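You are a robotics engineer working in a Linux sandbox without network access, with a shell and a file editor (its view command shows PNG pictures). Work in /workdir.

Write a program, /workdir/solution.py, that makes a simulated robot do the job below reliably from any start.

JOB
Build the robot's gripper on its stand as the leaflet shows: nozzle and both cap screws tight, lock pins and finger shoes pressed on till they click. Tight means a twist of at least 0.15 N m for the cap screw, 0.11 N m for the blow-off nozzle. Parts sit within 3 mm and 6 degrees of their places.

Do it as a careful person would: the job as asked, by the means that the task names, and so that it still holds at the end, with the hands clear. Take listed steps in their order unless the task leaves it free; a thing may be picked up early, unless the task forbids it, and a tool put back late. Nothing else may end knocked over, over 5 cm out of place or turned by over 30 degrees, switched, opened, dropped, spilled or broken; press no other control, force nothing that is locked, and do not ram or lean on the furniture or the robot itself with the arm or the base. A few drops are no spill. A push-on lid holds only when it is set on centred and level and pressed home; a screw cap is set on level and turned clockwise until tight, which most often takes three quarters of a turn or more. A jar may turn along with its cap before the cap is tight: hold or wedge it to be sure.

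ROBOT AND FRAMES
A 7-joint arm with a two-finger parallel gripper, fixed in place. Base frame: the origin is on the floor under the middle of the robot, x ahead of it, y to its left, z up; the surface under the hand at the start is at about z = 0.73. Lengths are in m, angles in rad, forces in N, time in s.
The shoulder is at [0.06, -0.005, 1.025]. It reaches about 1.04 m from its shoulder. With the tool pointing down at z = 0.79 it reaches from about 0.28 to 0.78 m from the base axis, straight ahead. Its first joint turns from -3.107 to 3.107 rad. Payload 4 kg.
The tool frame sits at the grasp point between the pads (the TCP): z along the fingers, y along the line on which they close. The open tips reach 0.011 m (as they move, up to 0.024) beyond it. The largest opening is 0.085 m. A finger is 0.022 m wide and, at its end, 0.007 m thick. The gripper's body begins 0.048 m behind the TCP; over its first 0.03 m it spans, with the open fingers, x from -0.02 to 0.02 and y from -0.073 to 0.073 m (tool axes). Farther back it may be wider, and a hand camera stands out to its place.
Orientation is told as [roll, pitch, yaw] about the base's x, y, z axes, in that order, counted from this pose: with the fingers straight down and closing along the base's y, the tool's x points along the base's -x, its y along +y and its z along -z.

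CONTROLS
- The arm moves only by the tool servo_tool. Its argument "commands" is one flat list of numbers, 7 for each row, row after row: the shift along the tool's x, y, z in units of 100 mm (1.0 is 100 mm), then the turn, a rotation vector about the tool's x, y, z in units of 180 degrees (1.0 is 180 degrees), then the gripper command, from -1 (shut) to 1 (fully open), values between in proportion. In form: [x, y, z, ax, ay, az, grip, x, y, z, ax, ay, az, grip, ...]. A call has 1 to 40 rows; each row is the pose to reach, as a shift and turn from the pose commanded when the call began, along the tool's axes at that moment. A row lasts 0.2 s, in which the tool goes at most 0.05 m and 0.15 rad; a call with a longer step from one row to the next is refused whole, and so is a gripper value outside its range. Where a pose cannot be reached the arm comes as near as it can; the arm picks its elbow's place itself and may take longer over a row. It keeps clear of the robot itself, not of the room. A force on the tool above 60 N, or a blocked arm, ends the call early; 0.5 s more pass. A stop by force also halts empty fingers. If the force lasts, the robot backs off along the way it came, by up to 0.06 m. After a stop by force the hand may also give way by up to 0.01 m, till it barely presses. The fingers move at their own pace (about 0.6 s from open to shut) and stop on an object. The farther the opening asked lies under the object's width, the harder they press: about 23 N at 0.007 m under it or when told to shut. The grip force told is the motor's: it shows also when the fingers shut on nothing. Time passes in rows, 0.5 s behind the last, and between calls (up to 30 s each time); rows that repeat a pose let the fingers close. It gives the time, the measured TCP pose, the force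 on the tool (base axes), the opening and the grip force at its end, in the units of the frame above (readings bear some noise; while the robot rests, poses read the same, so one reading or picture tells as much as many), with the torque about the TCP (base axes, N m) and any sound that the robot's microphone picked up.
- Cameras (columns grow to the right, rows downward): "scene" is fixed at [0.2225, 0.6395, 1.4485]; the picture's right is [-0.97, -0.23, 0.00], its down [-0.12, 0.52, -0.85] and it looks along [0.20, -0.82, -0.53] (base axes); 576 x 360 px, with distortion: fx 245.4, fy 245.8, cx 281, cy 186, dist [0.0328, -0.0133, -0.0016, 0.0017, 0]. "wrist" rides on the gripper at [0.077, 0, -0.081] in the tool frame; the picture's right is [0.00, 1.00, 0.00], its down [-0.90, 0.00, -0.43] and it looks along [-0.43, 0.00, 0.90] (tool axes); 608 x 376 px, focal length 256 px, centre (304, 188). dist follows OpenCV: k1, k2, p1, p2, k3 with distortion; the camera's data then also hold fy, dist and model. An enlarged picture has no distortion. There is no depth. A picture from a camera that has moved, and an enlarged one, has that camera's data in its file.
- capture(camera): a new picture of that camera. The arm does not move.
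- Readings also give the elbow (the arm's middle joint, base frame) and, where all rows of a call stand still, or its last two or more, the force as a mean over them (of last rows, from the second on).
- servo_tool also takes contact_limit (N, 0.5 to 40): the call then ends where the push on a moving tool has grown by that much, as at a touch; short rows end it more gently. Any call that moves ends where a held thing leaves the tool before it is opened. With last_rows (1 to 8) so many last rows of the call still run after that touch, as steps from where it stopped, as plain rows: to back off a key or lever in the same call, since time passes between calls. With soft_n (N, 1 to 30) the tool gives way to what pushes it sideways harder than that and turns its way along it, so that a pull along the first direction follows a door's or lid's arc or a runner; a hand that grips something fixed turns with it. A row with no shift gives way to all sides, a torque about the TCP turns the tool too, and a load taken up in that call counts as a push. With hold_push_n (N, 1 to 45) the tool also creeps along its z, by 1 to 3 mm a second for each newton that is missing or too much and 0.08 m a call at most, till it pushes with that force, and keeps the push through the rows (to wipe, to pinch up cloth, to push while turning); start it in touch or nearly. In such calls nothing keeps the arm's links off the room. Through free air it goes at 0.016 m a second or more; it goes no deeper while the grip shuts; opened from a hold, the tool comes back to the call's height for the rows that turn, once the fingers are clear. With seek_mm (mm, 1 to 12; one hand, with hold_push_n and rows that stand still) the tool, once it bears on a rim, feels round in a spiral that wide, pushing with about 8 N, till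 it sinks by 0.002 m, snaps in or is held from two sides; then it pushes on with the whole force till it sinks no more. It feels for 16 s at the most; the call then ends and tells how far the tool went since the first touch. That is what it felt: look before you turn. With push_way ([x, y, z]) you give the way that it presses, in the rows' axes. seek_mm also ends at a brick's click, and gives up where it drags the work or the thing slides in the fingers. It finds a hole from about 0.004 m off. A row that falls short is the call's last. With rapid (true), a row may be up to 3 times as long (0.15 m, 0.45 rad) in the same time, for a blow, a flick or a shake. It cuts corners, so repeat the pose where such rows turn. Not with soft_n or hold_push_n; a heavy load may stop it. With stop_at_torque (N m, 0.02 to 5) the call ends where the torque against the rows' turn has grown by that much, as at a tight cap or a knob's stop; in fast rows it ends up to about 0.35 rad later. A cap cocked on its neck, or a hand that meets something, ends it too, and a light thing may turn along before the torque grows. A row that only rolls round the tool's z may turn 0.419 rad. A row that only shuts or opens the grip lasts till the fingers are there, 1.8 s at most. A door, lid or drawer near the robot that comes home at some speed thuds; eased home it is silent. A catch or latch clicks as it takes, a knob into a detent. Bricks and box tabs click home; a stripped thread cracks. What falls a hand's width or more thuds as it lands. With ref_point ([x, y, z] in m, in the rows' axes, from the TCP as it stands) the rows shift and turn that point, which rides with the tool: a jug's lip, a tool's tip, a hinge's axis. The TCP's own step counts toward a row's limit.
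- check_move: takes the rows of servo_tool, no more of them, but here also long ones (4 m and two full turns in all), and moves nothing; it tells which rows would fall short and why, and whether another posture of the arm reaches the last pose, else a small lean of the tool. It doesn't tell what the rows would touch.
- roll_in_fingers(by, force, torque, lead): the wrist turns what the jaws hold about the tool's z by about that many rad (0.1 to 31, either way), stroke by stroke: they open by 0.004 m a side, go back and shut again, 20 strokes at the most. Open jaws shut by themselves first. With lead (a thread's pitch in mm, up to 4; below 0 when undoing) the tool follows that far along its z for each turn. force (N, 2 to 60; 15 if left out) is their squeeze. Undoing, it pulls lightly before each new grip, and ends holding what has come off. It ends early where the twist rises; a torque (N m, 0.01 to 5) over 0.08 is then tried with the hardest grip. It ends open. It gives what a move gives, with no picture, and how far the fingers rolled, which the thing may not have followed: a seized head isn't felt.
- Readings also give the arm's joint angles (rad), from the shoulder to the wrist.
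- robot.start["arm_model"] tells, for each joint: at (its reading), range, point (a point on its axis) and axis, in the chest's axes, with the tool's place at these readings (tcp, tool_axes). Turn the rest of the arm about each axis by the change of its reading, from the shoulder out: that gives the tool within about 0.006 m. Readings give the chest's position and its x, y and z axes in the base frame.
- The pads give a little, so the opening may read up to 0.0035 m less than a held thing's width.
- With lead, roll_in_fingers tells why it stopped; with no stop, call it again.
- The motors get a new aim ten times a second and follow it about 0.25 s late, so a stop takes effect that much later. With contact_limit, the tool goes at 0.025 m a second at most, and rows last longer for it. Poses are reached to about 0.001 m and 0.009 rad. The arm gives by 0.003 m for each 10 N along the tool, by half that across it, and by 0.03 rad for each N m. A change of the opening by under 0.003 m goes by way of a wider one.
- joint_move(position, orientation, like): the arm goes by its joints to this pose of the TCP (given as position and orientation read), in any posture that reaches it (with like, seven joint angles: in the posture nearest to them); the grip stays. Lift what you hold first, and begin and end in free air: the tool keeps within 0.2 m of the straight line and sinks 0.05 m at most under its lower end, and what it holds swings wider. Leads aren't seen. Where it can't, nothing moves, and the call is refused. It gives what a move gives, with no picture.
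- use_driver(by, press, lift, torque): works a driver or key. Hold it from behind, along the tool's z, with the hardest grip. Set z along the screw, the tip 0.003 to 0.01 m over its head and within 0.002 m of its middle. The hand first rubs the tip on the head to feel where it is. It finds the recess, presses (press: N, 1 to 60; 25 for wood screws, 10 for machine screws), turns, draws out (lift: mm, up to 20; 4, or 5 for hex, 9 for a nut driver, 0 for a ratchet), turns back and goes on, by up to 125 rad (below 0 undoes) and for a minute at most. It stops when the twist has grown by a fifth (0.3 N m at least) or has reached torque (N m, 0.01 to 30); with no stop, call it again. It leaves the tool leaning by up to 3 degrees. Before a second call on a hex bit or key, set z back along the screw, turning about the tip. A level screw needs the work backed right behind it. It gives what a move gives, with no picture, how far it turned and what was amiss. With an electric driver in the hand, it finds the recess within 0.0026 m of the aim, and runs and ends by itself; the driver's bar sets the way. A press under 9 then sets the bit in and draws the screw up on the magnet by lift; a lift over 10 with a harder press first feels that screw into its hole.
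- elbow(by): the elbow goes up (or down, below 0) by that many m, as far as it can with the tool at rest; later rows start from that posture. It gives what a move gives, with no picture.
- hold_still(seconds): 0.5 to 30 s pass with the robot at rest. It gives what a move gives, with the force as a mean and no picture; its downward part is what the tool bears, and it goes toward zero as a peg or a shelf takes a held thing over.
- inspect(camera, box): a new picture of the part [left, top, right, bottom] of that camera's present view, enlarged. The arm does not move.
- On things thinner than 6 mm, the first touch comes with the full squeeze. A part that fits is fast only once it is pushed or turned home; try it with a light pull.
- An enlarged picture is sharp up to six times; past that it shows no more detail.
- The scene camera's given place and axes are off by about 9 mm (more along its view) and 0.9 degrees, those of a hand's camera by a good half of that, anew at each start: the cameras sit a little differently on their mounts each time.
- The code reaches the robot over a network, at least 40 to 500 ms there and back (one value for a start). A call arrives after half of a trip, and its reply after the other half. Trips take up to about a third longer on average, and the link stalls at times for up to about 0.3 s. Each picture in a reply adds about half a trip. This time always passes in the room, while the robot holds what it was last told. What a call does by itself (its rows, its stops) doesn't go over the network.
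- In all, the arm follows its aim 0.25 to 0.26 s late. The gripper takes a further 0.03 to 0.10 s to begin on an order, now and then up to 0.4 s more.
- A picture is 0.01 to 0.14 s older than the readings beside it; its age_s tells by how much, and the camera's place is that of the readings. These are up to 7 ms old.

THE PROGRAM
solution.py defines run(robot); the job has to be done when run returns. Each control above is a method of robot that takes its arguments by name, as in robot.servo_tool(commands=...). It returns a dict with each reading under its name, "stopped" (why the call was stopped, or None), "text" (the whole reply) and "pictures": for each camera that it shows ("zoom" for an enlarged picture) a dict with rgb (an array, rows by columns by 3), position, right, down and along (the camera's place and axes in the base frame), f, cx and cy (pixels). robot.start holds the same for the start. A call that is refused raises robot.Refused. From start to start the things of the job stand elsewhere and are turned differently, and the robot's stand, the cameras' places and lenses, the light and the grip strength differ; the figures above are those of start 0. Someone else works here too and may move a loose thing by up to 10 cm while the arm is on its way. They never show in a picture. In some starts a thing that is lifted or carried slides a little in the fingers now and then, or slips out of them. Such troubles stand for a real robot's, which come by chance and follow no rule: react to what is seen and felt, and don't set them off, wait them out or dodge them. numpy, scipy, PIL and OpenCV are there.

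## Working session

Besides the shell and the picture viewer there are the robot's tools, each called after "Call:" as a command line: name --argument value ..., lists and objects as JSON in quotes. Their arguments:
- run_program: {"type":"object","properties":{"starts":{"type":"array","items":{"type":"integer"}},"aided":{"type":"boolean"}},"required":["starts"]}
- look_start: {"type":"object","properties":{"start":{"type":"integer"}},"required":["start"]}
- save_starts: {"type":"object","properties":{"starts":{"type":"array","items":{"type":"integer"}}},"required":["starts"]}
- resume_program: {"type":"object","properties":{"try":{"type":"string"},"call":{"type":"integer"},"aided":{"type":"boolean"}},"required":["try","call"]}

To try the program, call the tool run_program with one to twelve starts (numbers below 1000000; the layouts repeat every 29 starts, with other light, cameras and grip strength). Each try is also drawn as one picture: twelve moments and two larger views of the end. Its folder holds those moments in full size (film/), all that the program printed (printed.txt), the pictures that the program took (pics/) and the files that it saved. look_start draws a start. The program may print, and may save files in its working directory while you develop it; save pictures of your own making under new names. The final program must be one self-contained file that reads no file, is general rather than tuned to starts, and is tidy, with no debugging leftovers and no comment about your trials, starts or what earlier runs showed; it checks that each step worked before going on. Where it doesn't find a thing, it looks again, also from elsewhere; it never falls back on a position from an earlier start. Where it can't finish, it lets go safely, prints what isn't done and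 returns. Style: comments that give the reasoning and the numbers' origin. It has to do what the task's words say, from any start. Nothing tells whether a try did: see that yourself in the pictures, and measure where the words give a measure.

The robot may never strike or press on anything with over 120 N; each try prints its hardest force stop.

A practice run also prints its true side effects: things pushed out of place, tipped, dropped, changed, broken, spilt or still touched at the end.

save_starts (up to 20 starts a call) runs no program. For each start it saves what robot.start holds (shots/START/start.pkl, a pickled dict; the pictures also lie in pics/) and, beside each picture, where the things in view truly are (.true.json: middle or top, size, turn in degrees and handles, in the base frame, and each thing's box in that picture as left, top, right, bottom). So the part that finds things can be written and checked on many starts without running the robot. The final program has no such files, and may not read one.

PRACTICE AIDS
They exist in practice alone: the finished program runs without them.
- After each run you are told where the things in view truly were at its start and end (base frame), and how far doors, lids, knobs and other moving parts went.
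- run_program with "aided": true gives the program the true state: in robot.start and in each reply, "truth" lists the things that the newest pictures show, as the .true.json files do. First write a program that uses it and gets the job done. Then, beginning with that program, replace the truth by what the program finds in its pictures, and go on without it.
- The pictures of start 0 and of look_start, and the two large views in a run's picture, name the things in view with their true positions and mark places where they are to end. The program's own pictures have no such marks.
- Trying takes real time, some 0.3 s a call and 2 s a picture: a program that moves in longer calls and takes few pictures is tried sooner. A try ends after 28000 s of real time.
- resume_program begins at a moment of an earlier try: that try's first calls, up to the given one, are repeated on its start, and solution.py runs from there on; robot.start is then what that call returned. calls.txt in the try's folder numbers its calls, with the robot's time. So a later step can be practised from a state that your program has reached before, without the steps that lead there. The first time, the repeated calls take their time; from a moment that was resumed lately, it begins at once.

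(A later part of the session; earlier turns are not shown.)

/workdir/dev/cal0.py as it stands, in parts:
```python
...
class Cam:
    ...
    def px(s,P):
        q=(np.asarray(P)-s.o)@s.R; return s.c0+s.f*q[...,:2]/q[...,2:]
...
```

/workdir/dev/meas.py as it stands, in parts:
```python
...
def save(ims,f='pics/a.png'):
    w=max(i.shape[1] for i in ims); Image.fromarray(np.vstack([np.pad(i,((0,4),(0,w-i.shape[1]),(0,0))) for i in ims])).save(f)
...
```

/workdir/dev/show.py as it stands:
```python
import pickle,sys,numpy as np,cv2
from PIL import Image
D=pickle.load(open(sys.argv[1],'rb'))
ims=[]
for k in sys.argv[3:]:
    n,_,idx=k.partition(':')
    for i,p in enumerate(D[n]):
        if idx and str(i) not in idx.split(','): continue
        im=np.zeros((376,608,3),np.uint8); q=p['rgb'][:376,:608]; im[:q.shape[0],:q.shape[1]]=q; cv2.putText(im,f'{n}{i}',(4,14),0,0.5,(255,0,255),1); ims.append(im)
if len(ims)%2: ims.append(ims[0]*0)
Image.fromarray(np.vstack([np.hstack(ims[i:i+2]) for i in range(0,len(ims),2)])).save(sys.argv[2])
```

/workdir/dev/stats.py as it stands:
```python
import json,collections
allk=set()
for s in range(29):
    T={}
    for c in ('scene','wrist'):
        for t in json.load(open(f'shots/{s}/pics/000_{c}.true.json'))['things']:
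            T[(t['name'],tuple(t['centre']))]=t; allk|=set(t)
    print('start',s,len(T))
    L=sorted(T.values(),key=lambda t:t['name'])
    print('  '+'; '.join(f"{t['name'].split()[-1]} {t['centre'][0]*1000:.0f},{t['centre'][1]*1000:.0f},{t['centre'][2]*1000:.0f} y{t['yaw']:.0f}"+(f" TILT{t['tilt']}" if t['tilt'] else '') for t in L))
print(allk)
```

View /workdir/start0/pics/000_scene.png

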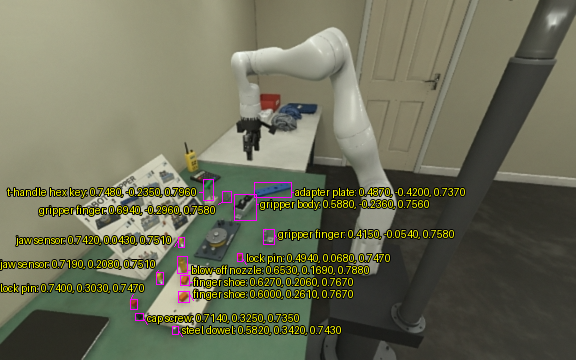

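View /workdir/start0/pics/000_wrist.png

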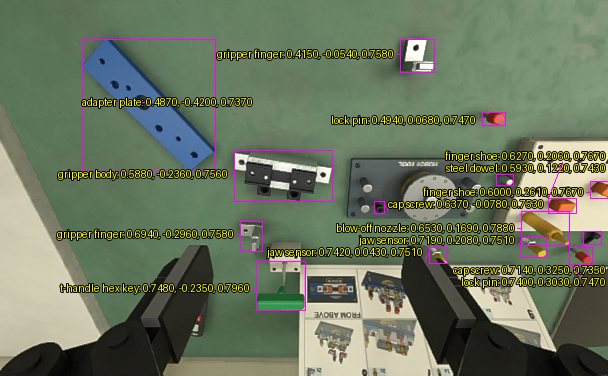

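```bash
cd /workdir; python3 dev/stats.py | cut -c1-700
```

```text
start 0 16
  plate 487,-420,737 y37; nozzle 653,169,788 y-90; screw 714,325,735 y-142 TILT79; screw 637,-78,753 y95; shoe 600,261,767 y-24; shoe 627,206,767 y-177; body 588,-236,756 y81; finger 415,-54,758 y178; finger 694,-296,758 y-95; sensor 719,208,751 y-109; sensor 742,43,751 y175; pin 740,303,747 y100; pin 494,68,747 y143; dowel 593,122,743 y72; dowel 582,342,743 y19; key 748,-235,796 y-90
start 1 16
  plate 587,-189,737 y-10; nozzle 653,219,788 y-90; screw 611,-32,753 y158; screw 542,-76,743 y-40; shoe 634,265,767 y-95; shoe 567,227,767 y97; body 602,-341,756 y72; finger 728,-275,758 y112; finger 775,-87,758 y30; sensor 710,198,751 y93; sensor 479,168,751 y-80; pin 780,55,747 y-43; pin 738,288,747 y2; dowel 515,40,743 y-145; dowel 705,159,743 y94; key 748,-185,796 y-90
start 2 15
  plate 434,10,737 y-135; nozzle 653,269,788 y-90; screw 695,382,743 y-96; screw 755,330,743 y28; shoe 570,333,767 y18; shoe 562,288,767 y-106; body 654,-77,756 y-123; finger 834,-207,758 y51; finger 599,-293,758 y-131; sensor 663,199,751 y-150; sensor 513,140,751 y-159; pin 484,206,747 y-131; pin 709,200,747 y50; dowel 713,133,743 y-8; key 748,-135,796 y-90
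start 3 16
  plate 431,-280,737 y12; nozzle 653,119,788 y-90; screw 446,-89,743 y144; screw 527,-201,743 y65; shoe 601,149,767 y163; shoe 555,198,767 y-5; body 760,-141,756 y103; finger 583,-423,758 y-61; finger 514,-519,758 y83; sensor 714,236,751 y47; sensor 468,-23,751 y44; pin 750,99,747 y-113; pin 702,76,747 y-108; dowel 495,99,743 y43; dowel 502,165,743 y178; key 748,-285,796 y-90
start 4 15
  plate 351,-118,737 y-79; nozzle 653,269,788 y-90; screw 620,15,753 y-122; screw 515,-75,743 y-21; shoe 632,389,767 y27; shoe 573,326,767 y53; body 610,-131,756 y-87; finger 527,-14,758 y-13; finger 663,-280,758 y47; sensor 733,392,751 y24; sensor 751,162,751 y-57; pin 427,253,747 y-117; pin 431,356,747 y60; dowel 465,342,743 y-29; dowel 479,75,743 y149
start 5 16
  plate 420,-384,737 y80; nozzle 653,119,788 y-90; screw 616,-144,753 y-68; screw 471,7,743 y86; shoe 605,215,767 y114; shoe 651,229,767 y-29; body 654,-285,756 y-64; finger 623,-448,758 y71; finger 485,-159,758 y122; sensor 555,326,751 y163; sensor 477,143,751 y70; pin 516,-49,747 y106; pin 519,148,747 y-150; dowel 632,50,743 y179; dowel 461,-21,743 y-17; key 748,-285,796 y-90
start 6 15
  plate 529,-187,737 y-178; nozzle 653,219,788 y-90; screw 731,161,743 y-151; screw 614,109,753 y-44; shoe 588,218,767 y-140; shoe 623,314,767 y163; body 627,-443,756 y-25; finger 661,-132,758 y-103; finger 701,-322,758 y-114; sensor 605,150,751 y33; sensor 568,420,751 y-35; pin 668,132,758 y-111; pin 477,452,738 y23 TILT90; dowel 498,62,743 y142; dowel 477,121,743 y170
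start 7 15
  plate 736,31,737 y107; nozzle 653,219,788 y-90; screw 701,251,735 y139 TILT79; screw 637,-10,753 y58; shoe 644,330,767 y-23; shoe 584,308,767 y-30; body 618,-211,756 y55; finger 479,-93,758 y-93; finger 731,-376,758 y-55; sensor 567,-37,748 y70 TILT93; sensor 697,386,751 y-150; pin 530,407,747 y-157; pin 460,416,747 y-174; dowel 740,274,743 y-79; key 748,-185,796 y-90
start 8 16
  plate 680,-364,737 y-97; nozzle 703,219,788 y-90; screw 528,306,743 y-99; screw 778,197,743 y151; shoe 653,320,767 y76; shoe 707,319,767 y176; body 713,-115,758 y-128 TILT2; finger 764,-440,758 y-28; finger 816,-311,758 y68; sensor 530,414,751 y-61; sensor 552,18,751 y105; pin 781,153,738 y-68 TILT90; pin 769,18,747 y-16; dowel 772,82,743 y-51; dowel 653,421,743 y53; key 798,-185,796 y-90
start 9 15
  plate 448,-72,737 y127; nozzle 653,69,788 y-90; screw 644,27,743 y37; screw 606,3,743 y-120; shoe 564,73,767 y-60; shoe 619,85,767 y171; body 756,-69,756 y74; finger 386,-323,758 y69; finger 626,-461,758 y163; sensor 500,-109,765 y-66; sensor 536,-65,751 y6; pin 710,163,738 y-90 TILT90; pin 644,255,747 y-87; dowel 674,269,743 y84; dowel 468,-94,757 y82
start 10 11
  plate 417,-321,737 y-57; nozzle 653,119,788 y-90; shoe 555,132,767 y-101; shoe 586,55,739 y-167 TILT180; body 642,-266,756 y71; finger 773,-196,758 y26; finger 892,-363,758 y53; sensor 513,284,751 y-102; sensor 732,38,751 y121; pin 829,229,747 y155; pin 729,144,747 y-20
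start 11 15
  plate 488,-279,737 y-125; nozzle 703,219,788 y-90; screw 758,109,743 y100; shoe 620,241,767 y118; shoe 622,288,767 y89; body 457,-56,756 y85; finger 691,-90,758 y-173; finger 660,-274,758 y52; sensor 584,-51,751 y-85; sensor 508,287,751 y135; pin 571,295,755 y45 TILT11; pin 517,232,747 y34; dowel 793,275,743 y156; dowel 638,3,753 y-64; key 798,-185,796 y-90
start 12 16
  plate 426,-345,737 y-63; nozzle 653,119,788 y-90; screw 709,103,743 y67; screw 553,333,743 y-10; shoe 649,159,767 y81; shoe 595,160,767 y-1; body 613,-247,756 y-22; finger 580,-439,758 y43; finger 760,-147,758 y129; sensor 744,-35,751 y167; sensor 492,272,751 y129; pin 496,-114,747 y-43; pin 493,178,747 y58; dowel 513,72,743 y24; dowel 651,63,743 y-170; key 748,-285,796 y-90
start 13 16
  plate 124,-696,737 y157; nozzle 617,-307,788 y-135; screw 645,-81,743 y95; screw 516,-466,743 y65; shoe 650,-198,767 y-167; shoe 579,-231,767 y-108; body 363,-298,756 y-125; finger 321,-456,758 y-33; finger 283,-497,758 y0; sensor 386,-475,761 y28; sensor 619,-105,751 y-20; pin 503,-244,756 y-159 TILT4; pin 742,-282,747 y154; dowel 707,-338,743 y111; dowel 727,-123,743 y127; key 398,-660,796 y-135
start 14 15
  plate 557,-382,737 y15; nozzle 653,69,788 y-90; screw 656,-71,753 y85; screw 779,-187,743 y15; shoe 639,128,767 y-95; shoe 593,167,767 y-159; body 469,-248,756 y-15; finger 675,-290,758 y-79; finger 845,-407,758 y144; sensor 709,63,751 y71; sensor 722,122,738 y-85 TILT93; pin 784,-27,747 y107; pin 630,-21,758 y-125; dowel 606,257,743 y139; dowel 516,-68,743 y132
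start 15 14
  plate 522,-249,737 y-120; nozzle 653,169,788 y-90; screw 499,-44,743 y30; screw 639,-119,753 y-119; shoe 596,242,767 y-82; shoe 660,226,767 y15; body 654,-251,756 y-96; finger 669,-431,758 y-73; finger 879,-291,758 y45; sensor 776,112,751 y-58; sensor 604,399,751 y-176; pin 464,276,747 y-148; pin 445,151,747 y131; dowel 532,-48,743 y135
start 16 15
  plate 648,-420,737 y-120; nozzle 703,69,788 y-90; screw 559,112,743 y-28; screw 600,-191,743 y25; shoe 688,195,767 y107; shoe 672,125,767 y-137; body 510,-355,756 y-91; finger 721,-280,758 y29; finger 815,-424,758 y163; sensor 625,-3,751 y49; sensor 538,-200,751 y47; pin 750,-99,747 y118; pin 672,-192,758 y133; dowel 798,144,743 y54; key 798,-335,796 y-90
start 17 15
  plate 424,-52,737 y2; nozzle 653,219,788 y-90; screw 684,80,743 y17; screw 500,14,743 y72; shoe 648,304,767 y36; shoe 602,202,767 y-125; body 651,-220,756 y-86; finger 753,94,758 y-31; finger 565,-360,758 y-19; sensor 700,276,751 y-133; sensor 644,147,751 y-156; pin 515,232,747 y68; pin 542,394,747 y-12; dowel 582,410,743 y-8; dowel 582,-2,753 y-12
start 18 16
  plate 384,-221,737 y60; nozzle 653,169,788 y-90; screw 483,-74,743 y-108; screw 481,191,743 y-87; shoe 646,228,767 y90; shoe 572,283,767 y-112; body 674,-383,756 y98; finger 591,-374,758 y-10; finger 653,-211,758 y-20; sensor 536,374,751 y-62; sensor 775,-99,751 y80; pin 749,44,747 y-15; pin 577,132,756 y-154 TILT7; dowel 751,85,743 y-7; dowel 594,357,743 y-166; key 748,-235,796 y-90
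start 19 14
  plate 404,-72,737 y-16; nozzle 653,219,788 y-90; screw 570,26,753 y-140; shoe 613,317,767 y161; shoe 655,321,767 y-170; body 579,-429,756 y-31; finger 431,-227,758 y170; finger 621,-215,758 y107; sensor 708,105,751 y-58; sensor 721,260,751 y-53; pin 460,25,747 y-177; pin 695,-11,747 y-67; dowel 570,56,753 y40; dowel 601,128,753 y124
start 20 16
  plate 339,-299,737 y47; nozzle 581,-342,788 y-135; screw 579,-135,743 y-164; screw 452,-297,743 y152; shoe 534,-277,767 y135; shoe 615,-260,767 y110; body 130,-722,756 y144; finger 220,-673,758 y149; finger 438,-588,758 y94; sensor 467,-397,761 y179; sensor 331,-247,751 y37; pin 489,-242,747 y34; pin 738,-374,747 y82; dowel 507,-411,753 y-63; dowel 328,-309,742 y138 TILT45; key 363,-695,796 y-135
start 21 16
  plate 390,-210,737 y-144; nozzle 653,69,788 y-90; screw 711,-191,743 y64; screw 632,-183,753 y-122; shoe 606,207,767 y99; shoe 604,104,767 y134; body 637,-408,756 y-80; finger 786,-190,758 y66; finger 903,-452,758 y-172; sensor 510,-14,751 y-2; sensor 507,84,751 y80; pin 691,309,747 y-173; pin 588,25,747 y-13; dowel 497,114,743 y-51; dowel 626,-56,753 y91; key 748,-335,796 y-90
start 22 16
  plate 439,-344,737 y91; nozzle 653,219,788 y-90; screw 702,77,743 y-58; screw 530,171,743 y28; shoe 553,258,767 y145; shoe 613,242,767 y110; body 707,-351,756 y-58; finger 432,-52,758 y117; finger 544,-104,758 y0; sensor 514,301,751 y-107; sensor 714,318,738 y112 TILT93; pin 698,6,747 y-7; pin 502,85,747 y129; dowel 740,265,743 y60; dowel 616,422,743 y-25; key 748,-185,796 y-90
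start 23 14
  plate 473,-45,737 y-77; nozzle 653,219,788 y-90; screw 457,-9,757 y110; shoe 610,283,767 y105; shoe 557,221,767 y-163; body 616,-259,756 y-32; finger 713,-408,758 y170; finger 477,-417,758 y-41; sensor 530,25,751 y-136; sensor 486,195,751 y6; pin 486,97,747 y-145; pin 724,159,747 y92; dowel 727,307,743 y156; dowel 719,250,743 y-27
start 24 16
  plate 505,-268,737 y-174; nozzle 753,169,788 y-90; screw 784,106,743 y-9; screw 555,203,743 y122; shoe 715,254,767 y-46; shoe 669,208,767 y-96; body 607,-119,756 y-63; finger 855,-365,758 y167; finger 838,-419,758 y-50; sensor 789,-32,751 y-8; sensor 730,-131,751 y-134; pin 605,81,747 y140; pin 561,376,747 y-60; dowel 595,156,743 y-26; dowel 711,117,743 y14; key 848,-235,796 y-90
start 25 16
  plate 546,-375,737 y81; nozzle 653,219,788 y-90; screw 614,99,745 y46 TILT80; screw 580,-99,743 y154; shoe 642,328,767 y-61; shoe 589,269,767 y148; body 667,-166,756 y-107; finger 558,-150,758 y-143; finger 764,-273,758 y-70; sensor 526,87,751 y23; sensor 630,152,751 y28; pin 710,50,747 y169; pin 730,199,747 y138; dowel 739,162,743 y-71; dowel 527,-9,743 y-3; key 748,-185,796 y-90
start 26 15
  plate 593,-293,737 y-165; nozzle 653,169,788 y-90; screw 479,209,743 y-105; screw 486,-8,743 y-131; shoe 640,260,767 y-68; shoe 607,214,767 y-77; body 711,-61,758 y-66 TILT2; finger 602,-405,758 y-177; finger 742,-365,758 y-178; sensor 523,-45,751 y123; sensor 724,274,751 y-124; pin 512,287,747 y117; pin 400,286,747 y-172; dowel 527,41,743 y-26; dowel 537,88,743 y143
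start 27 16
  plate 488,-235,737 y-83; nozzle 653,169,788 y-90; screw 596,-89,753 y134; screw 493,-104,743 y6; shoe 617,264,767 y-100; shoe 651,203,767 y-85; body 692,-29,758 y-97 TILT2; finger 641,-443,758 y-35; finger 493,10,758 y63; sensor 482,272,738 y-99 TILT93; sensor 694,199,751 y-151; pin 409,91,747 y7; pin 542,-26,747 y-92; dowel 589,388,743 y-140; dowel 459,218,743 y-75; key 748,-235,796 y-90
start 28 15
  plate 535,-312,737 y-98; nozzle 753,119,788 y-90; screw 683,-102,753 y157; screw 698,-185,735 y46 TILT80; shoe 744,228,767 y-121; shoe 679,133,767 y-154; body 833,-67,756 y-88; finger 656,-231,758 y17; finger 737,-269,758 y81; sensor 562,-120,751 y-105; sensor 603,61,751 y-103; pin 785,84,756 y115 TILT4; pin 724,286,756 y-80 TILT1; dowel 646,342,743 y-109; key 848,-285,796 y-90
{'yaw', 'name', 'box', 'centre', 'size', 'tilt', 'foot_top_z'}
```

```bash
cd /workdir; python3 dev/show.py runs/014_start28/D.pkl pics/a.png over cal:0,1,3 survey:6,7,8,11,12,13
```

```text
(no output)
```

View /workdir/pics/a.png

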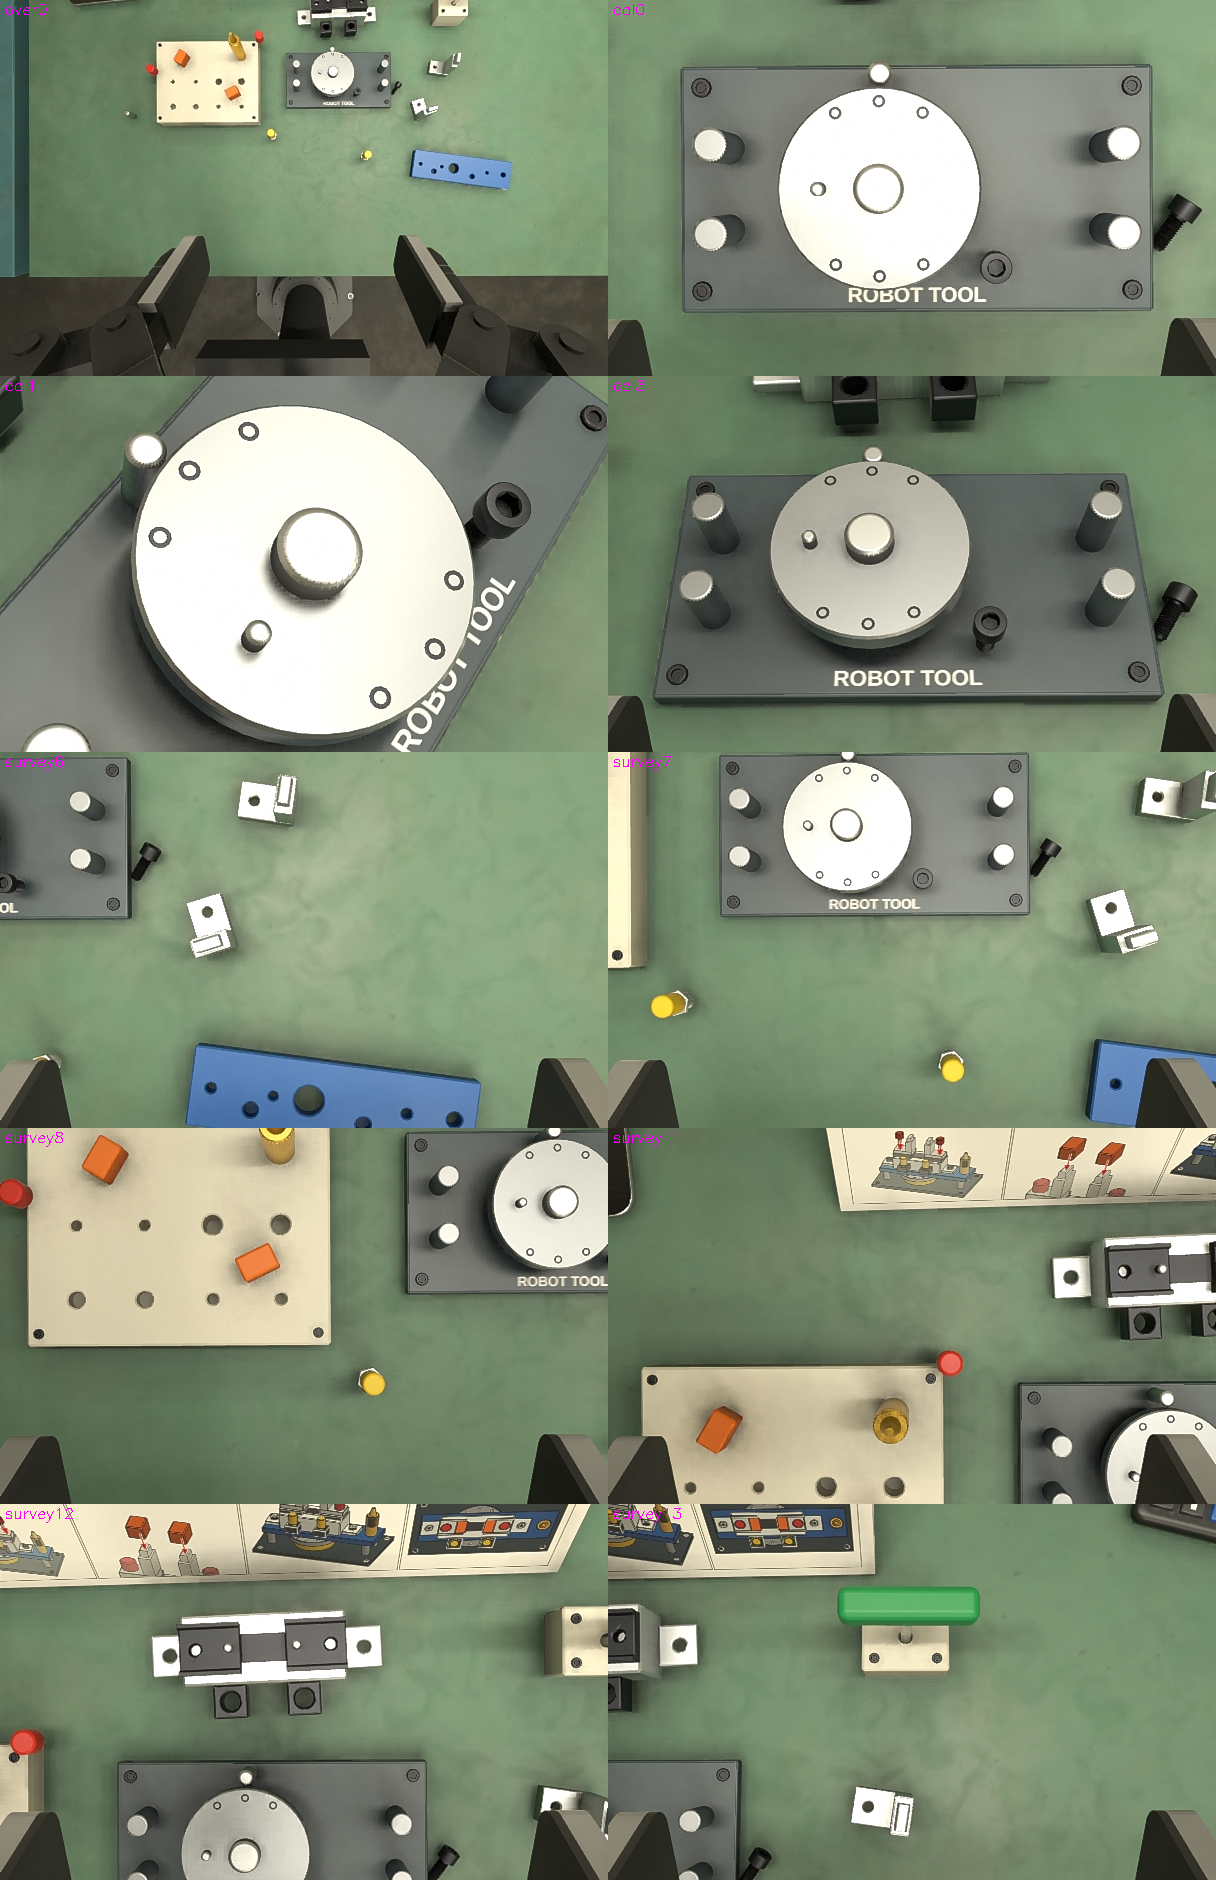

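```bash
cd /workdir; for s in 9 21 13; do echo == $s; head -c 1500 runs/014_start$s/printed.txt; done; head -c 1200 runs/014_start21/calls.txt; python3 - <<'E'
import pickle,numpy as np
for s in range(29):
    d=pickle.load(open(f'shots/{s}/start.pkl','rb'))
    print(s,np.round(d['position'],2),np.round(d['orientation'],2),np.round(d['joint angles'],2),np.round(d['chest position'],3))
print(d.keys())
E
```

```text
== 9
5.5 [-0.641, 0.993, -1.979, 1.304, 1.052, 2.049, 3.061]
short over (array([ 31.95,   2.3 , -42.76]), array([  518.8,   221.4, -2246.5]))
6.4 [-0.641, 0.991, -1.981, 1.311, 1.056, 2.047, 3.067]
short cal (array([-84.05, 121.9 , 155.64]), array([  517.8,   223.6, -2247. ]))
short cal (array([-99.15,  43.82, 253.08]), array([  840.4,  -320.1, -1314.1]))
short cal (array([ 4.33, -3.85,  1.26]), array([ 9.3, 33.1, 20.3]))
short cal (array([-158.18,   26.73, -299.46]), array([  224.6, -1086.2,  -587.7]))
short cal (array([-199.78,   13.  , -131.54]), array([ -271.9, -1338.4,   346.2]))
cal 20.9 22.020349740982056
short survey (array([  97.25, -362.  , -249.76]), array([ -309.9, -1051.6,   294.1]))
short survey (array([  97.25, -162.  , -249.76]), array([ -309.9, -1051.6,   294.1]))
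short survey (array([  97.35,   37.9 , -249.76]), array([ -309.9, -1051.6,   294.1]))
short survey (array([  97.15,  236.5 , -248.46]), array([ -302.9, -1047.9,   295.8]))
short survey (array([  97.05,  434.1 , -247.26]), array([ -303. , -1049.8,   292.2]))
short survey (array([ -72.55,  431.8 , -245.46]), array([ -296.8, -1044.7,   292. ]))
short survey (array([ -72.05,  231.1 , -244.56]), array([ -296.8, -1044.7,   292. ]))
short survey (array([ -72.05,   31.1 , -244.56]), array([ -296.8, -1044.7,   292. ]))
short survey (array([ -72.05, -168.8 , -244.56]), array([ -296.8, -1044.7,   292. ]))
short survey (array([ -72.05, -368.8 , -244.56]), array([ -296.8, -1044.7,   292. ]))
short survey (array([-242== 21
4.4 [0.653, 0.408, 1.028, 1.342, -0.346, 1.578, -0.803]
6.9 [1.025, -0.194, 0.836, 1.758, 0.246, 1.08, -0.232]
short cal (array([ 4.63, -2.05,  2.56]), array([ 4.3, 31.2, 22.6]))
short cal (array([-157.18,   27.73, -299.96]), array([  226.3, -1084.6,  -580.6]))
short cal (array([-198.78,   13.4 , -130.94]), array([ -267.8, -1337.8,   352.5]))
cal 25.7 25.04329776763916
short survey (array([  98.45, -361.4 , -249.26]), array([ -306.9, -1051.1,   300.8]))
short survey (array([  98.45, -161.4 , -249.26]), array([ -306.9, -1051.1,   300.8]))
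short survey (array([  98.45,   38.6 , -249.26]), array([ -306.9, -1051.1,   300.8]))
short survey (array([  98.15,  237.9 , -248.26]), array([ -308. , -1051.5,   299.1]))
short survey (array([  97.75,  434.9 , -247.36]), array([ -304.9, -1043. ,   300.7]))
short survey (array([ -70.25,  424.1 , -242.66]), array([ -294.5, -1024.8,   298.8]))
short survey (array([ -69.05,  221.2 , -241.46]), array([ -294.5, -1024.8,   298.8]))
short survey (array([ -68.85,   20.4 , -241.66]), array([ -283.7, -1019.1,   294.4]))
short survey (array([ -68.05, -179.5 , -241.36]), array([ -283.7, -1019.1,   294.4]))
short survey (array([ -67.25, -378.7 , -241.06]), array([ -283.9, -1019.9,   294.6]))
short survey (array([-236.25, -377.7 , -240.16]), array([ -282.2, -1020.5,   293.5]))
short survey (array([-235.55, -177.9 , -241.06]), array([ -283.7, -1019.1,   294.4]))
short survey (array([-232.65,   21.  , -240.16]), array([ -276.1, -1011.1,   304.2]))
short surv== 13
5.3 [-0.483, 0.387, -0.737, 1.306, 0.255, 1.539, -1.365]
7.8 [-0.841, -0.119, -0.726, 1.714, -0.131, 1.072, 0.14]
short cal (array([ 25.28, -46.35,  18.13]), array([149.6, 215.2, 291.3]))
short cal (array([ -86.02,   85.99, -301.56]), array([-179.5, -916. , -597.7]))
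short cal (array([-123.89,  104.4 , -131.94]), array([-745.7, -949.1,  302.4]))
cal 24.5 23.693758726119995
short survey (array([-178.95, -370.88, -250.26]), array([-575.1, -711.3,  312.7]))
short survey (array([ -37.53, -229.46, -250.26]), array([-575.4, -711. ,  311.8]))
short survey (array([ 103.89,  -88.03, -250.26]), array([-575.4, -711. ,  311.8]))
short survey (array([ 245.31,   53.39, -250.26]), array([-575.4, -711. ,  311.8]))
short survey (array([ 385.94,  194.71, -249.26]), array([-575.1, -711.3,  312.7]))
short survey (array([ 251.93,  298.72, -238.76]), array([-544.9, -682.7,  306.4]))
short survey (array([ 109.81,  154.8 , -236.16]), array([-539. , -679.2,  296.5]))
short survey (array([ -31.61,   12.47, -235.96]), array([-539.3, -672.3,  299.5]))
short survey (array([-171.94, -129.55, -235.16]), array([-539.3, -671.2,  299.9]))
short survey (array([-312.36, -270.97, -234.66]), array([-531. , -671.8,  304.1]))
short survey (array([-430.47, -150.96, -233.86]), array([-531.2, -671.7,  304.3]))
short survey (array([-286.54,  -10.34, -233.06]), array([-524.1, -672.1,  300.7]))
short survey (array([-139.52,  125.08, -224.86]), array([-498. , -651.7,  298.9]))
short survey (array([0.1 , 2.8 , 4.34]), arra1 1.7 s servo_tool
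2 4.4 s servo_tool
3 6.9 s servo_tool
4 7.1 s capture
5 9.7 s servo_tool
6 9.9 s inspect
7 12.4 s servo_tool
8 12.6 s inspect
9 18.0 s servo_tool
10 18.2 s inspect
11 22.2 s servo_tool
12 22.4 s inspect
13 23.7 s servo_tool
14 23.9 s inspect
15 25.7 s servo_tool
16 25.9 s inspect
17 26.9 s servo_tool
18 27.1 s inspect
19 28.1 s servo_tool
20 28.4 s inspect
21 29.4 s servo_tool
22 29.6 s inspect
23 30.8 s servo_tool
24 31.0 s inspect
25 32.3 s servo_tool
26 32.5 s inspect
27 35.7 s servo_tool
28 35.9 s inspect
29 37.0 s servo_tool
30 37.2 s inspect
31 38.3 s servo_tool
32 38.5 s inspect
33 39.5 s servo_tool
34 39.7 s inspect
35 40.8 s servo_tool
36 41.0 s inspect
37 42.0 s servo_tool
38 42.2 s inspect
39 43.2 s servo_tool
40 43.5 s inspect
41 44.5 s servo_tool
42 44.7 s inspect
43 46.1 s servo_tool
44 46.3 s inspect
45 50.8 s servo_tool
46 51.0 s inspect
47 52.7 s servo_tool
48 52.9 s inspect
49 54.6 s servo_tool
50 54.8 s inspect
51 56.5 s servo_tool
52 56.7 s inspect
53 58.5 s servo_tool
54 58.7 s inspect
55 61.4 s servo_tool
56 61.6 s inspect
0 [ 0.51 -0.2   1.05] [-0.  0.  0.] [-0.02  0.48  0.66  1.31 -0.28  1.44 -2.48] [ 0.    -0.     1.025]
1 [ 0.43 -0.15  1.08] [0. 0. 0.] [-0.04  0.22  0.46  1.5  -0.1   1.44 -2.65] [ 0.    -0.     1.025]
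2 [ 0.54 -0.07  1.01] [ 0. -0.  0.] [ 0.32  0.51  0.78  1.41 -0.36  1.36 -2.67] [-0.     0.     1.025]
3 [ 0.5  -0.22  1.04] [0. 0. 0.] [-0.07  0.49  0.69  1.32 -0.3   1.44 -2.41] [0.    0.    1.025]
4 [0.4  0.23 1.  ] [0. 0. 0.] [ 0.28  0.32 -0.43  1.66  0.14  1.2   2.4 ] [-0.     0.     1.025]
5 [ 0.52 -0.16  1.02] [ 0. -0.  0.] [ 0.12  0.5   0.74  1.39 -0.34  1.38 -2.52] [-0.    -0.     1.025]
6 [0.24 0.41 1.07] [0. 0. 0.] [ 1.17  0.32  0.01  1.4  -0.    1.42  1.99] [0.    0.    1.025]
7 [ 0.49 -0.11  1.05] [0. 0. 0.] [ 0.21  0.37  0.68  1.44 -0.24  1.41 -2.66] [-0.     0.     1.025]
8 [ 0.52 -0.12  1.04] [ 0. -0.  0.] [ 0.22  0.46  0.76  1.39 -0.32  1.41 -2.6 ] [-0.    -0.     1.025]
9 [0.36 0.29 1.03] [0. 0. 0.] [ 0.71  0.27 -0.08  1.58  0.02  1.29  2.35] [0.    0.    1.025]
10 [0.35 0.32 1.06] [0. 0. 0.] [ 0.78  0.31 -0.06  1.42  0.02  1.41  2.29] [ 0.    -0.     1.025]
11 [ 0.48 -0.25  1.  ] [0. 0. 0.] [-0.25  0.49  0.48  1.4  -0.23  1.31 -2.4 ] [-0.     0.     1.025]
12 [ 0.5  -0.06  1.05] [0. 0. 0.] [ 0.24  0.34  0.55  1.46 -0.18  1.39 -2.83] [-0.     0.     1.025]
13 [ 0.24 -0.39  1.04] [0. 0. 0.] [-1.14  0.31  0.01  1.51 -0.    1.32 -1.99] [ 0.    -0.     1.025]
14 [0.48 0.26 1.07] [0. 0. 0.] [ 0.31  0.47 -0.4   1.22  0.18  1.49  2.45] [-0.    -0.     1.025]
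15 [0.31 0.33 1.01] [0. 0. 0.] [ 0.92  0.29 -0.01  1.65  0.    1.2   2.21] [-0.    -0.     1.025]
16 [ 0.53 -0.14  1.01] [0. 0. 0.] [ 0.16  0.51  0.74  1.41 -0.35  1.35 -2.55] [ 0.    -0.     1.025]
17 [0.49 0.2  1.02] [0. 0. 0.] [ 0.03  0.49 -0.65  1.4   0.3   1.35  2.45] [-0.    -0.     1.025]
18 [ 0.36 -0.27  1.04] [0. 0. 0.] [-0.61  0.24  0.16  1.62 -0.04  1.29 -2.36] [ 0.    -0.     1.025]
19 [0.42 0.19 1.03] [0. 0. 0.] [-0.01  0.32 -0.66  1.61  0.2   1.28  2.46] [ 0.    -0.     1.025]
20 [ 0.32 -0.36  1.05] [0. 0. 0.] [-0.96  0.32  0.    1.44 -0.    1.38 -2.18] [-0.     0.     1.025]
21 [ 0.55 -0.07  1.  ] [ 0. -0.  0.] [ 0.55  0.8   1.4   1.41 -0.79  1.56 -2.34] [ 0.    -0.     1.025]
22 [ 0.54 -0.    0.99] [0. 0. 0.] [-0.54  0.63 -0.93  1.42  0.5   1.34  2.73] [ 0.    -0.     1.025]
23 [0.31 0.34 1.02] [0. 0. 0.] [ 0.93  0.3  -0.02  1.6   0.01  1.24  2.19] [0.    0.    1.025]
24 [ 0.48 -0.26  1.02] [0. 0. 0.] [-0.21  0.49  0.59  1.37 -0.27  1.36 -2.35] [0.    0.    1.025]
25 [0.48 0.04 1.09] [ 0. -0.  0.] [-0.65  0.55 -1.3   1.38  0.52  1.6   2.55] [0.    0.    1.025]
26 [0.28 0.36 1.06] [0. 0. 0.] [ 0.96  0.28 -0.07  1.48  0.02  1.37  2.11] [ 0.    -0.     1.025]
27 [0.54 0.09 1.02] [0. 0. 0.] [-0.35  0.62 -0.97  1.36  0.5   1.42  2.54] [-0.    -0.     1.025]
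28 [ 0.46 -0.29  1.03] [0. 0. 0.] [-0.36  0.47  0.43  1.32 -0.19  1.39 -2.36] [-0.     0.     1.025]
dict_keys(['stopped', 'text', 'time', 'position', 'orientation', 'contact_force', 'wrist_torque', 'gripper_width', 'grip_force', 'joint angles', 'elbow', 'chest position', 'chest axes', 'pictures', 'arm_model'])
```

```bash
cd /workdir; df -h . | tail -1; du -sh runs; ls -la runs/014_start28/pics | sed -n 4,9p; cat runs/014_start28/pics/007_zoom.json; echo; python3 dev/show.py runs/010_start0/D.pkl pics/a.png hand own key:0,1 tray:0,1; python3 -c "
import pickle
D=pickle.load(open('runs/010_start0/D.pkl','rb')); print({k:len(v) for k,v in D.items()})"
```

```text
/dev/vda        252G  1.7G   80G   3% /
238M	runs
-rw-r--r-- 1 agent agent    276 Jan  1  1970 000_scene.json
-rw-r--r-- 1 agent agent 236548 Jan  1  1970 000_scene.png
-rw-r--r-- 1 agent agent    196 Jan  1  1970 000_wrist.json
-rw-r--r-- 1 agent agent 284565 Jan  1  1970 000_wrist.png
-rw-r--r-- 1 agent agent    194 Jan  1  1970 005_wrist.json
-rw-r--r-- 1 agent agent 276927 Jan  1  1970 005_wrist.png
{"position": [0.7148, -0.0682, 1.0503], "right": [-0.001, -1.0, -0.0005], "down": [-1.0, 0.001, 0.0023], "along": [-0.0023, 0.0005, -1.0], "f": 699.5, "cx": 305.4, "cy": 189.4, "age_s": 0.039}
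{'stand': 8, 'stand2': 2, 'b': 1, 'body': 5, 'key': 2, 'tray': 2, 'sensor': 1, 'dowel': 2, 'hand': 3, 'own': 4}
```

View /workdir/pics/a.png

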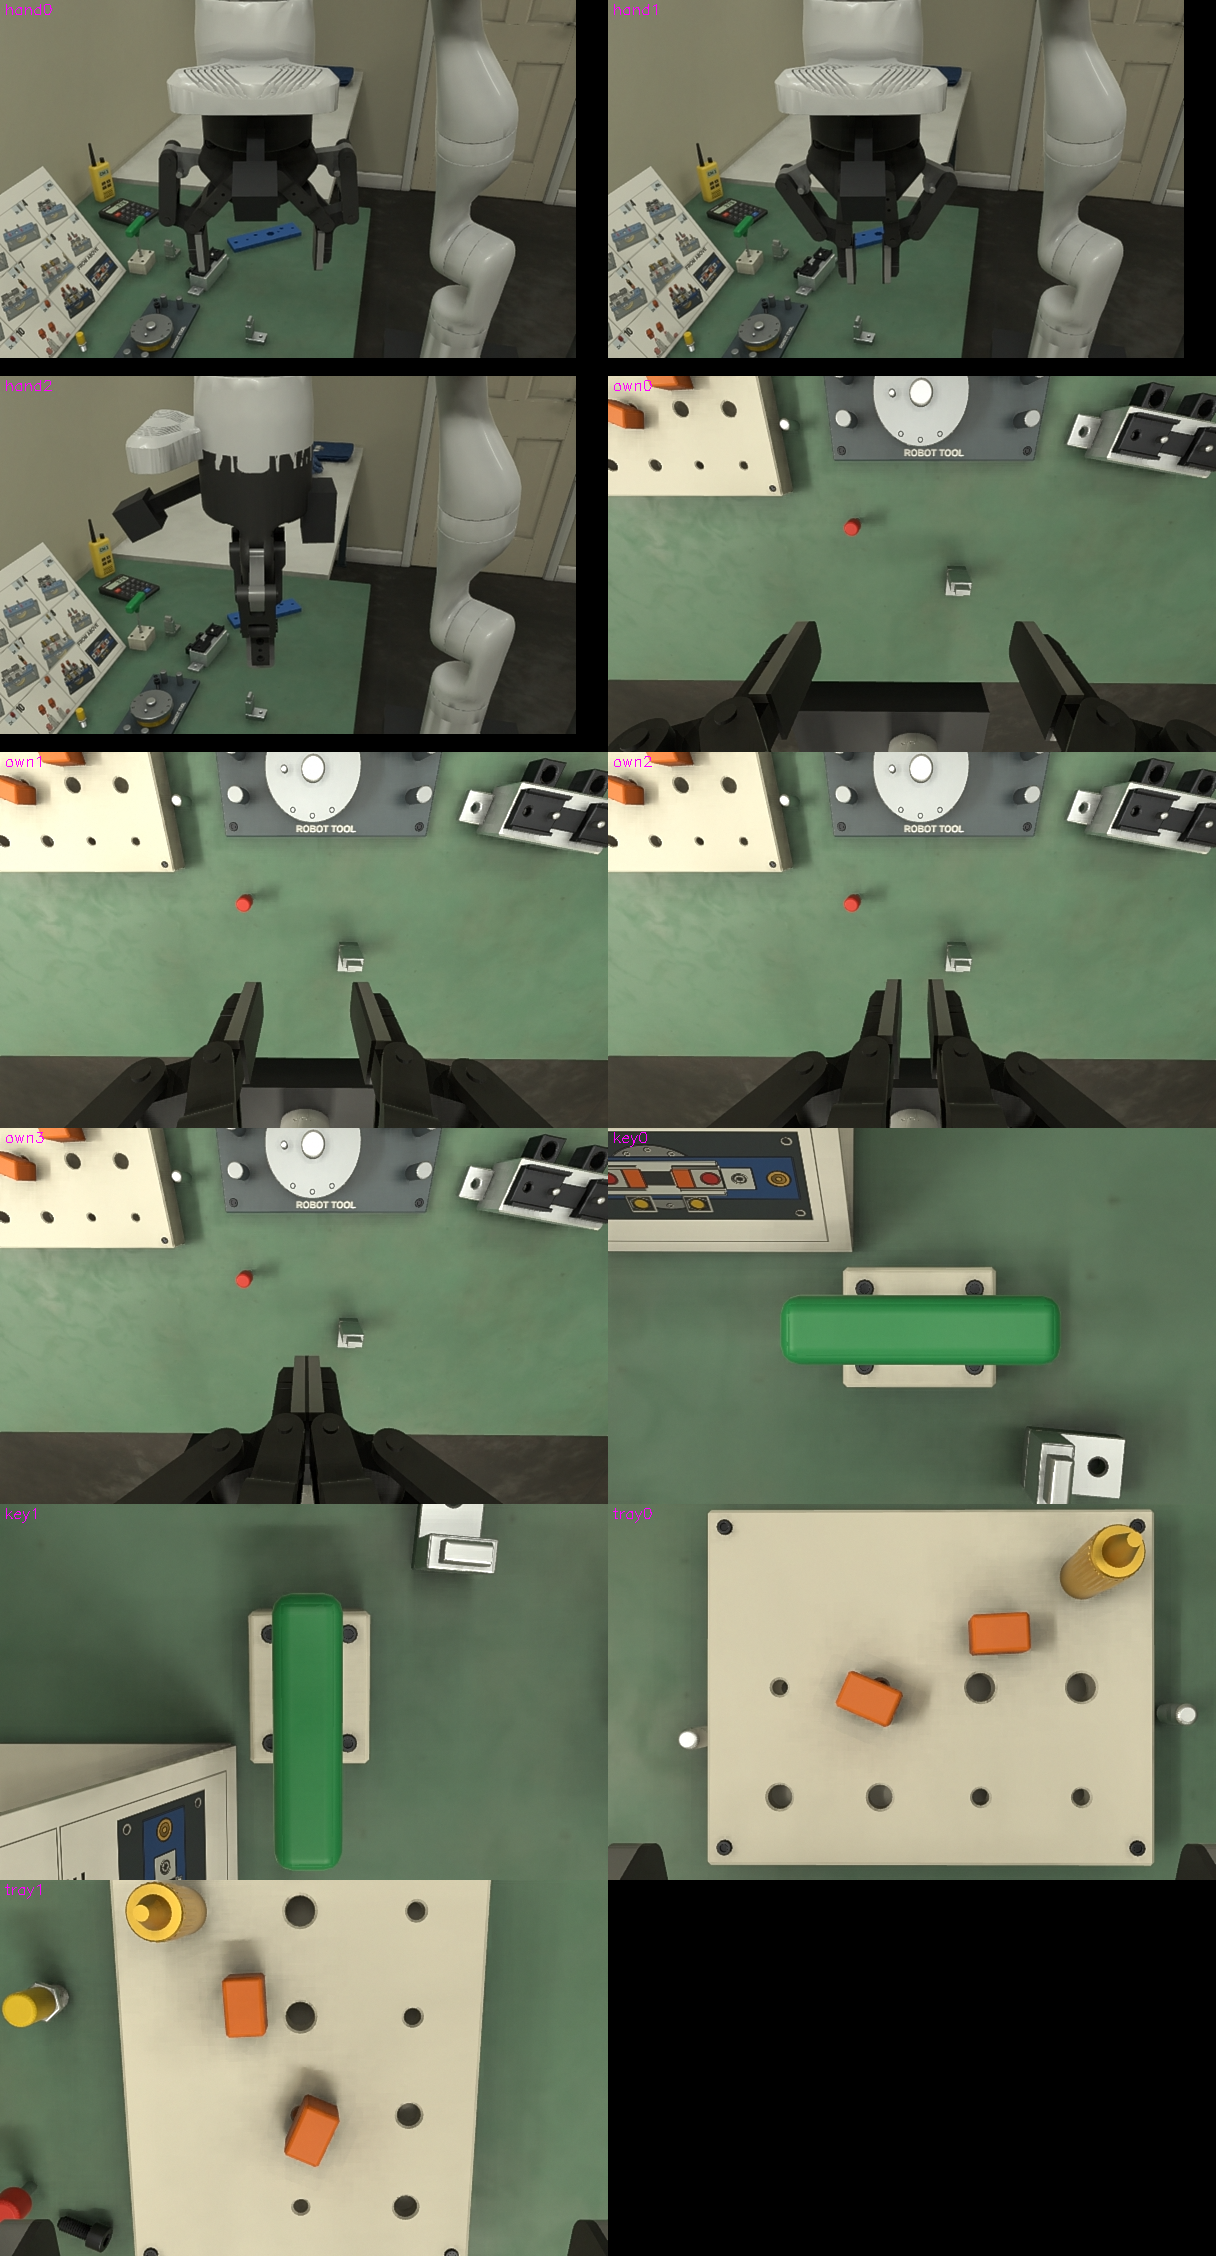

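```bash
cd /workdir; cat > dev/m3.py <<'E'
from meas import *
print({k:type(v) for k,v in B['hand'][0].items()})
import re
E
python3 dev/m3.py; grep -n "hand" -A6 runs/010_start0/solution.py | tail -20
```

```text
{'position': <class 'numpy.ndarray'>, 'right': <class 'numpy.ndarray'>, 'down': <class 'numpy.ndarray'>, 'along': <class 'numpy.ndarray'>, 'f': <class 'float'>, 'cx': <class 'float'>, 'cy': <class 'float'>, 'age_s': <class 'float'>, 'rgb': <class 'numpy.ndarray'>, 'tcp': <class 'numpy.ndarray'>, 'R': <class 'numpy.ndarray'>}
95:        r=robot.inspect(camera='scene',box=[140,70,430,250]); D.setdefault('hand',[]).append(dict(r['pictures']['zoom'],tcp=a.mp,R=a.mR))
96-    a.jump([0.5,0,0.95],rpy([0,0,pi]))
97-    for g in (1,0,-0.7,-1):
98-        a.move(a.p,g=g,hold=4); r=robot.capture(camera='wrist'); D.setdefault('own',[]).append(dict(r['pictures']['wrist'],tcp=a.mp,R=a.mR,w=a.last['gripper_width']))
99-    pickle.dump(D,open('D.pkl','wb'))
```

```bash
cd /workdir; cat > dev/m3.py <<'E'
from meas import *
ims=[]
for i,(axis,off) in ((2,(0,0)),(0,(1,0)),(1,(1,0))):
    p=B['hand'][i]; c=Cam(p); s=2.5
    U,V=np.meshgrid(np.arange(-110,130,1/s),np.arange(-220,40,1/s))
    L=np.zeros(U.shape+(3,)); L[...,axis]=U; L[...,2]=V
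    uv=c.px(L/1000@p['R'].T+p['tcp']).astype(np.float32)
    im=cv2.remap(((c.rgb/255)**0.5*255).astype(np.uint8),uv[...,0],uv[...,1],cv2.INTER_CUBIC); o=im.copy()
    for x in range(-220,200,20):
        u=int((x+110)*s); cv2.line(o,(u,0),(u,2000),(255,0,0),1); v=int((x+220)*s); cv2.line(o,(0,v),(3000,v),(255,0,0),1)
        for q in (im,o): cv2.putText(q,str(x),(u+1,10),0,0.35,(0,0,255)); cv2.putText(q,str(x),(1,v-1),0,0.35,(0,0,255))
    ims.append((im*0.65+o*0.35).astype(np.uint8)); print((c.o-p['tcp'])@p['R']*1000)
Image.fromarray(np.hstack(ims)).save('pics/a.png')
E
python3 dev/m3.py
```

```text
[  -5.3 -319.7 -227.1]
[ 318.5   -3.4 -228.9]
[ 318.5   -3.4 -228.9]
```

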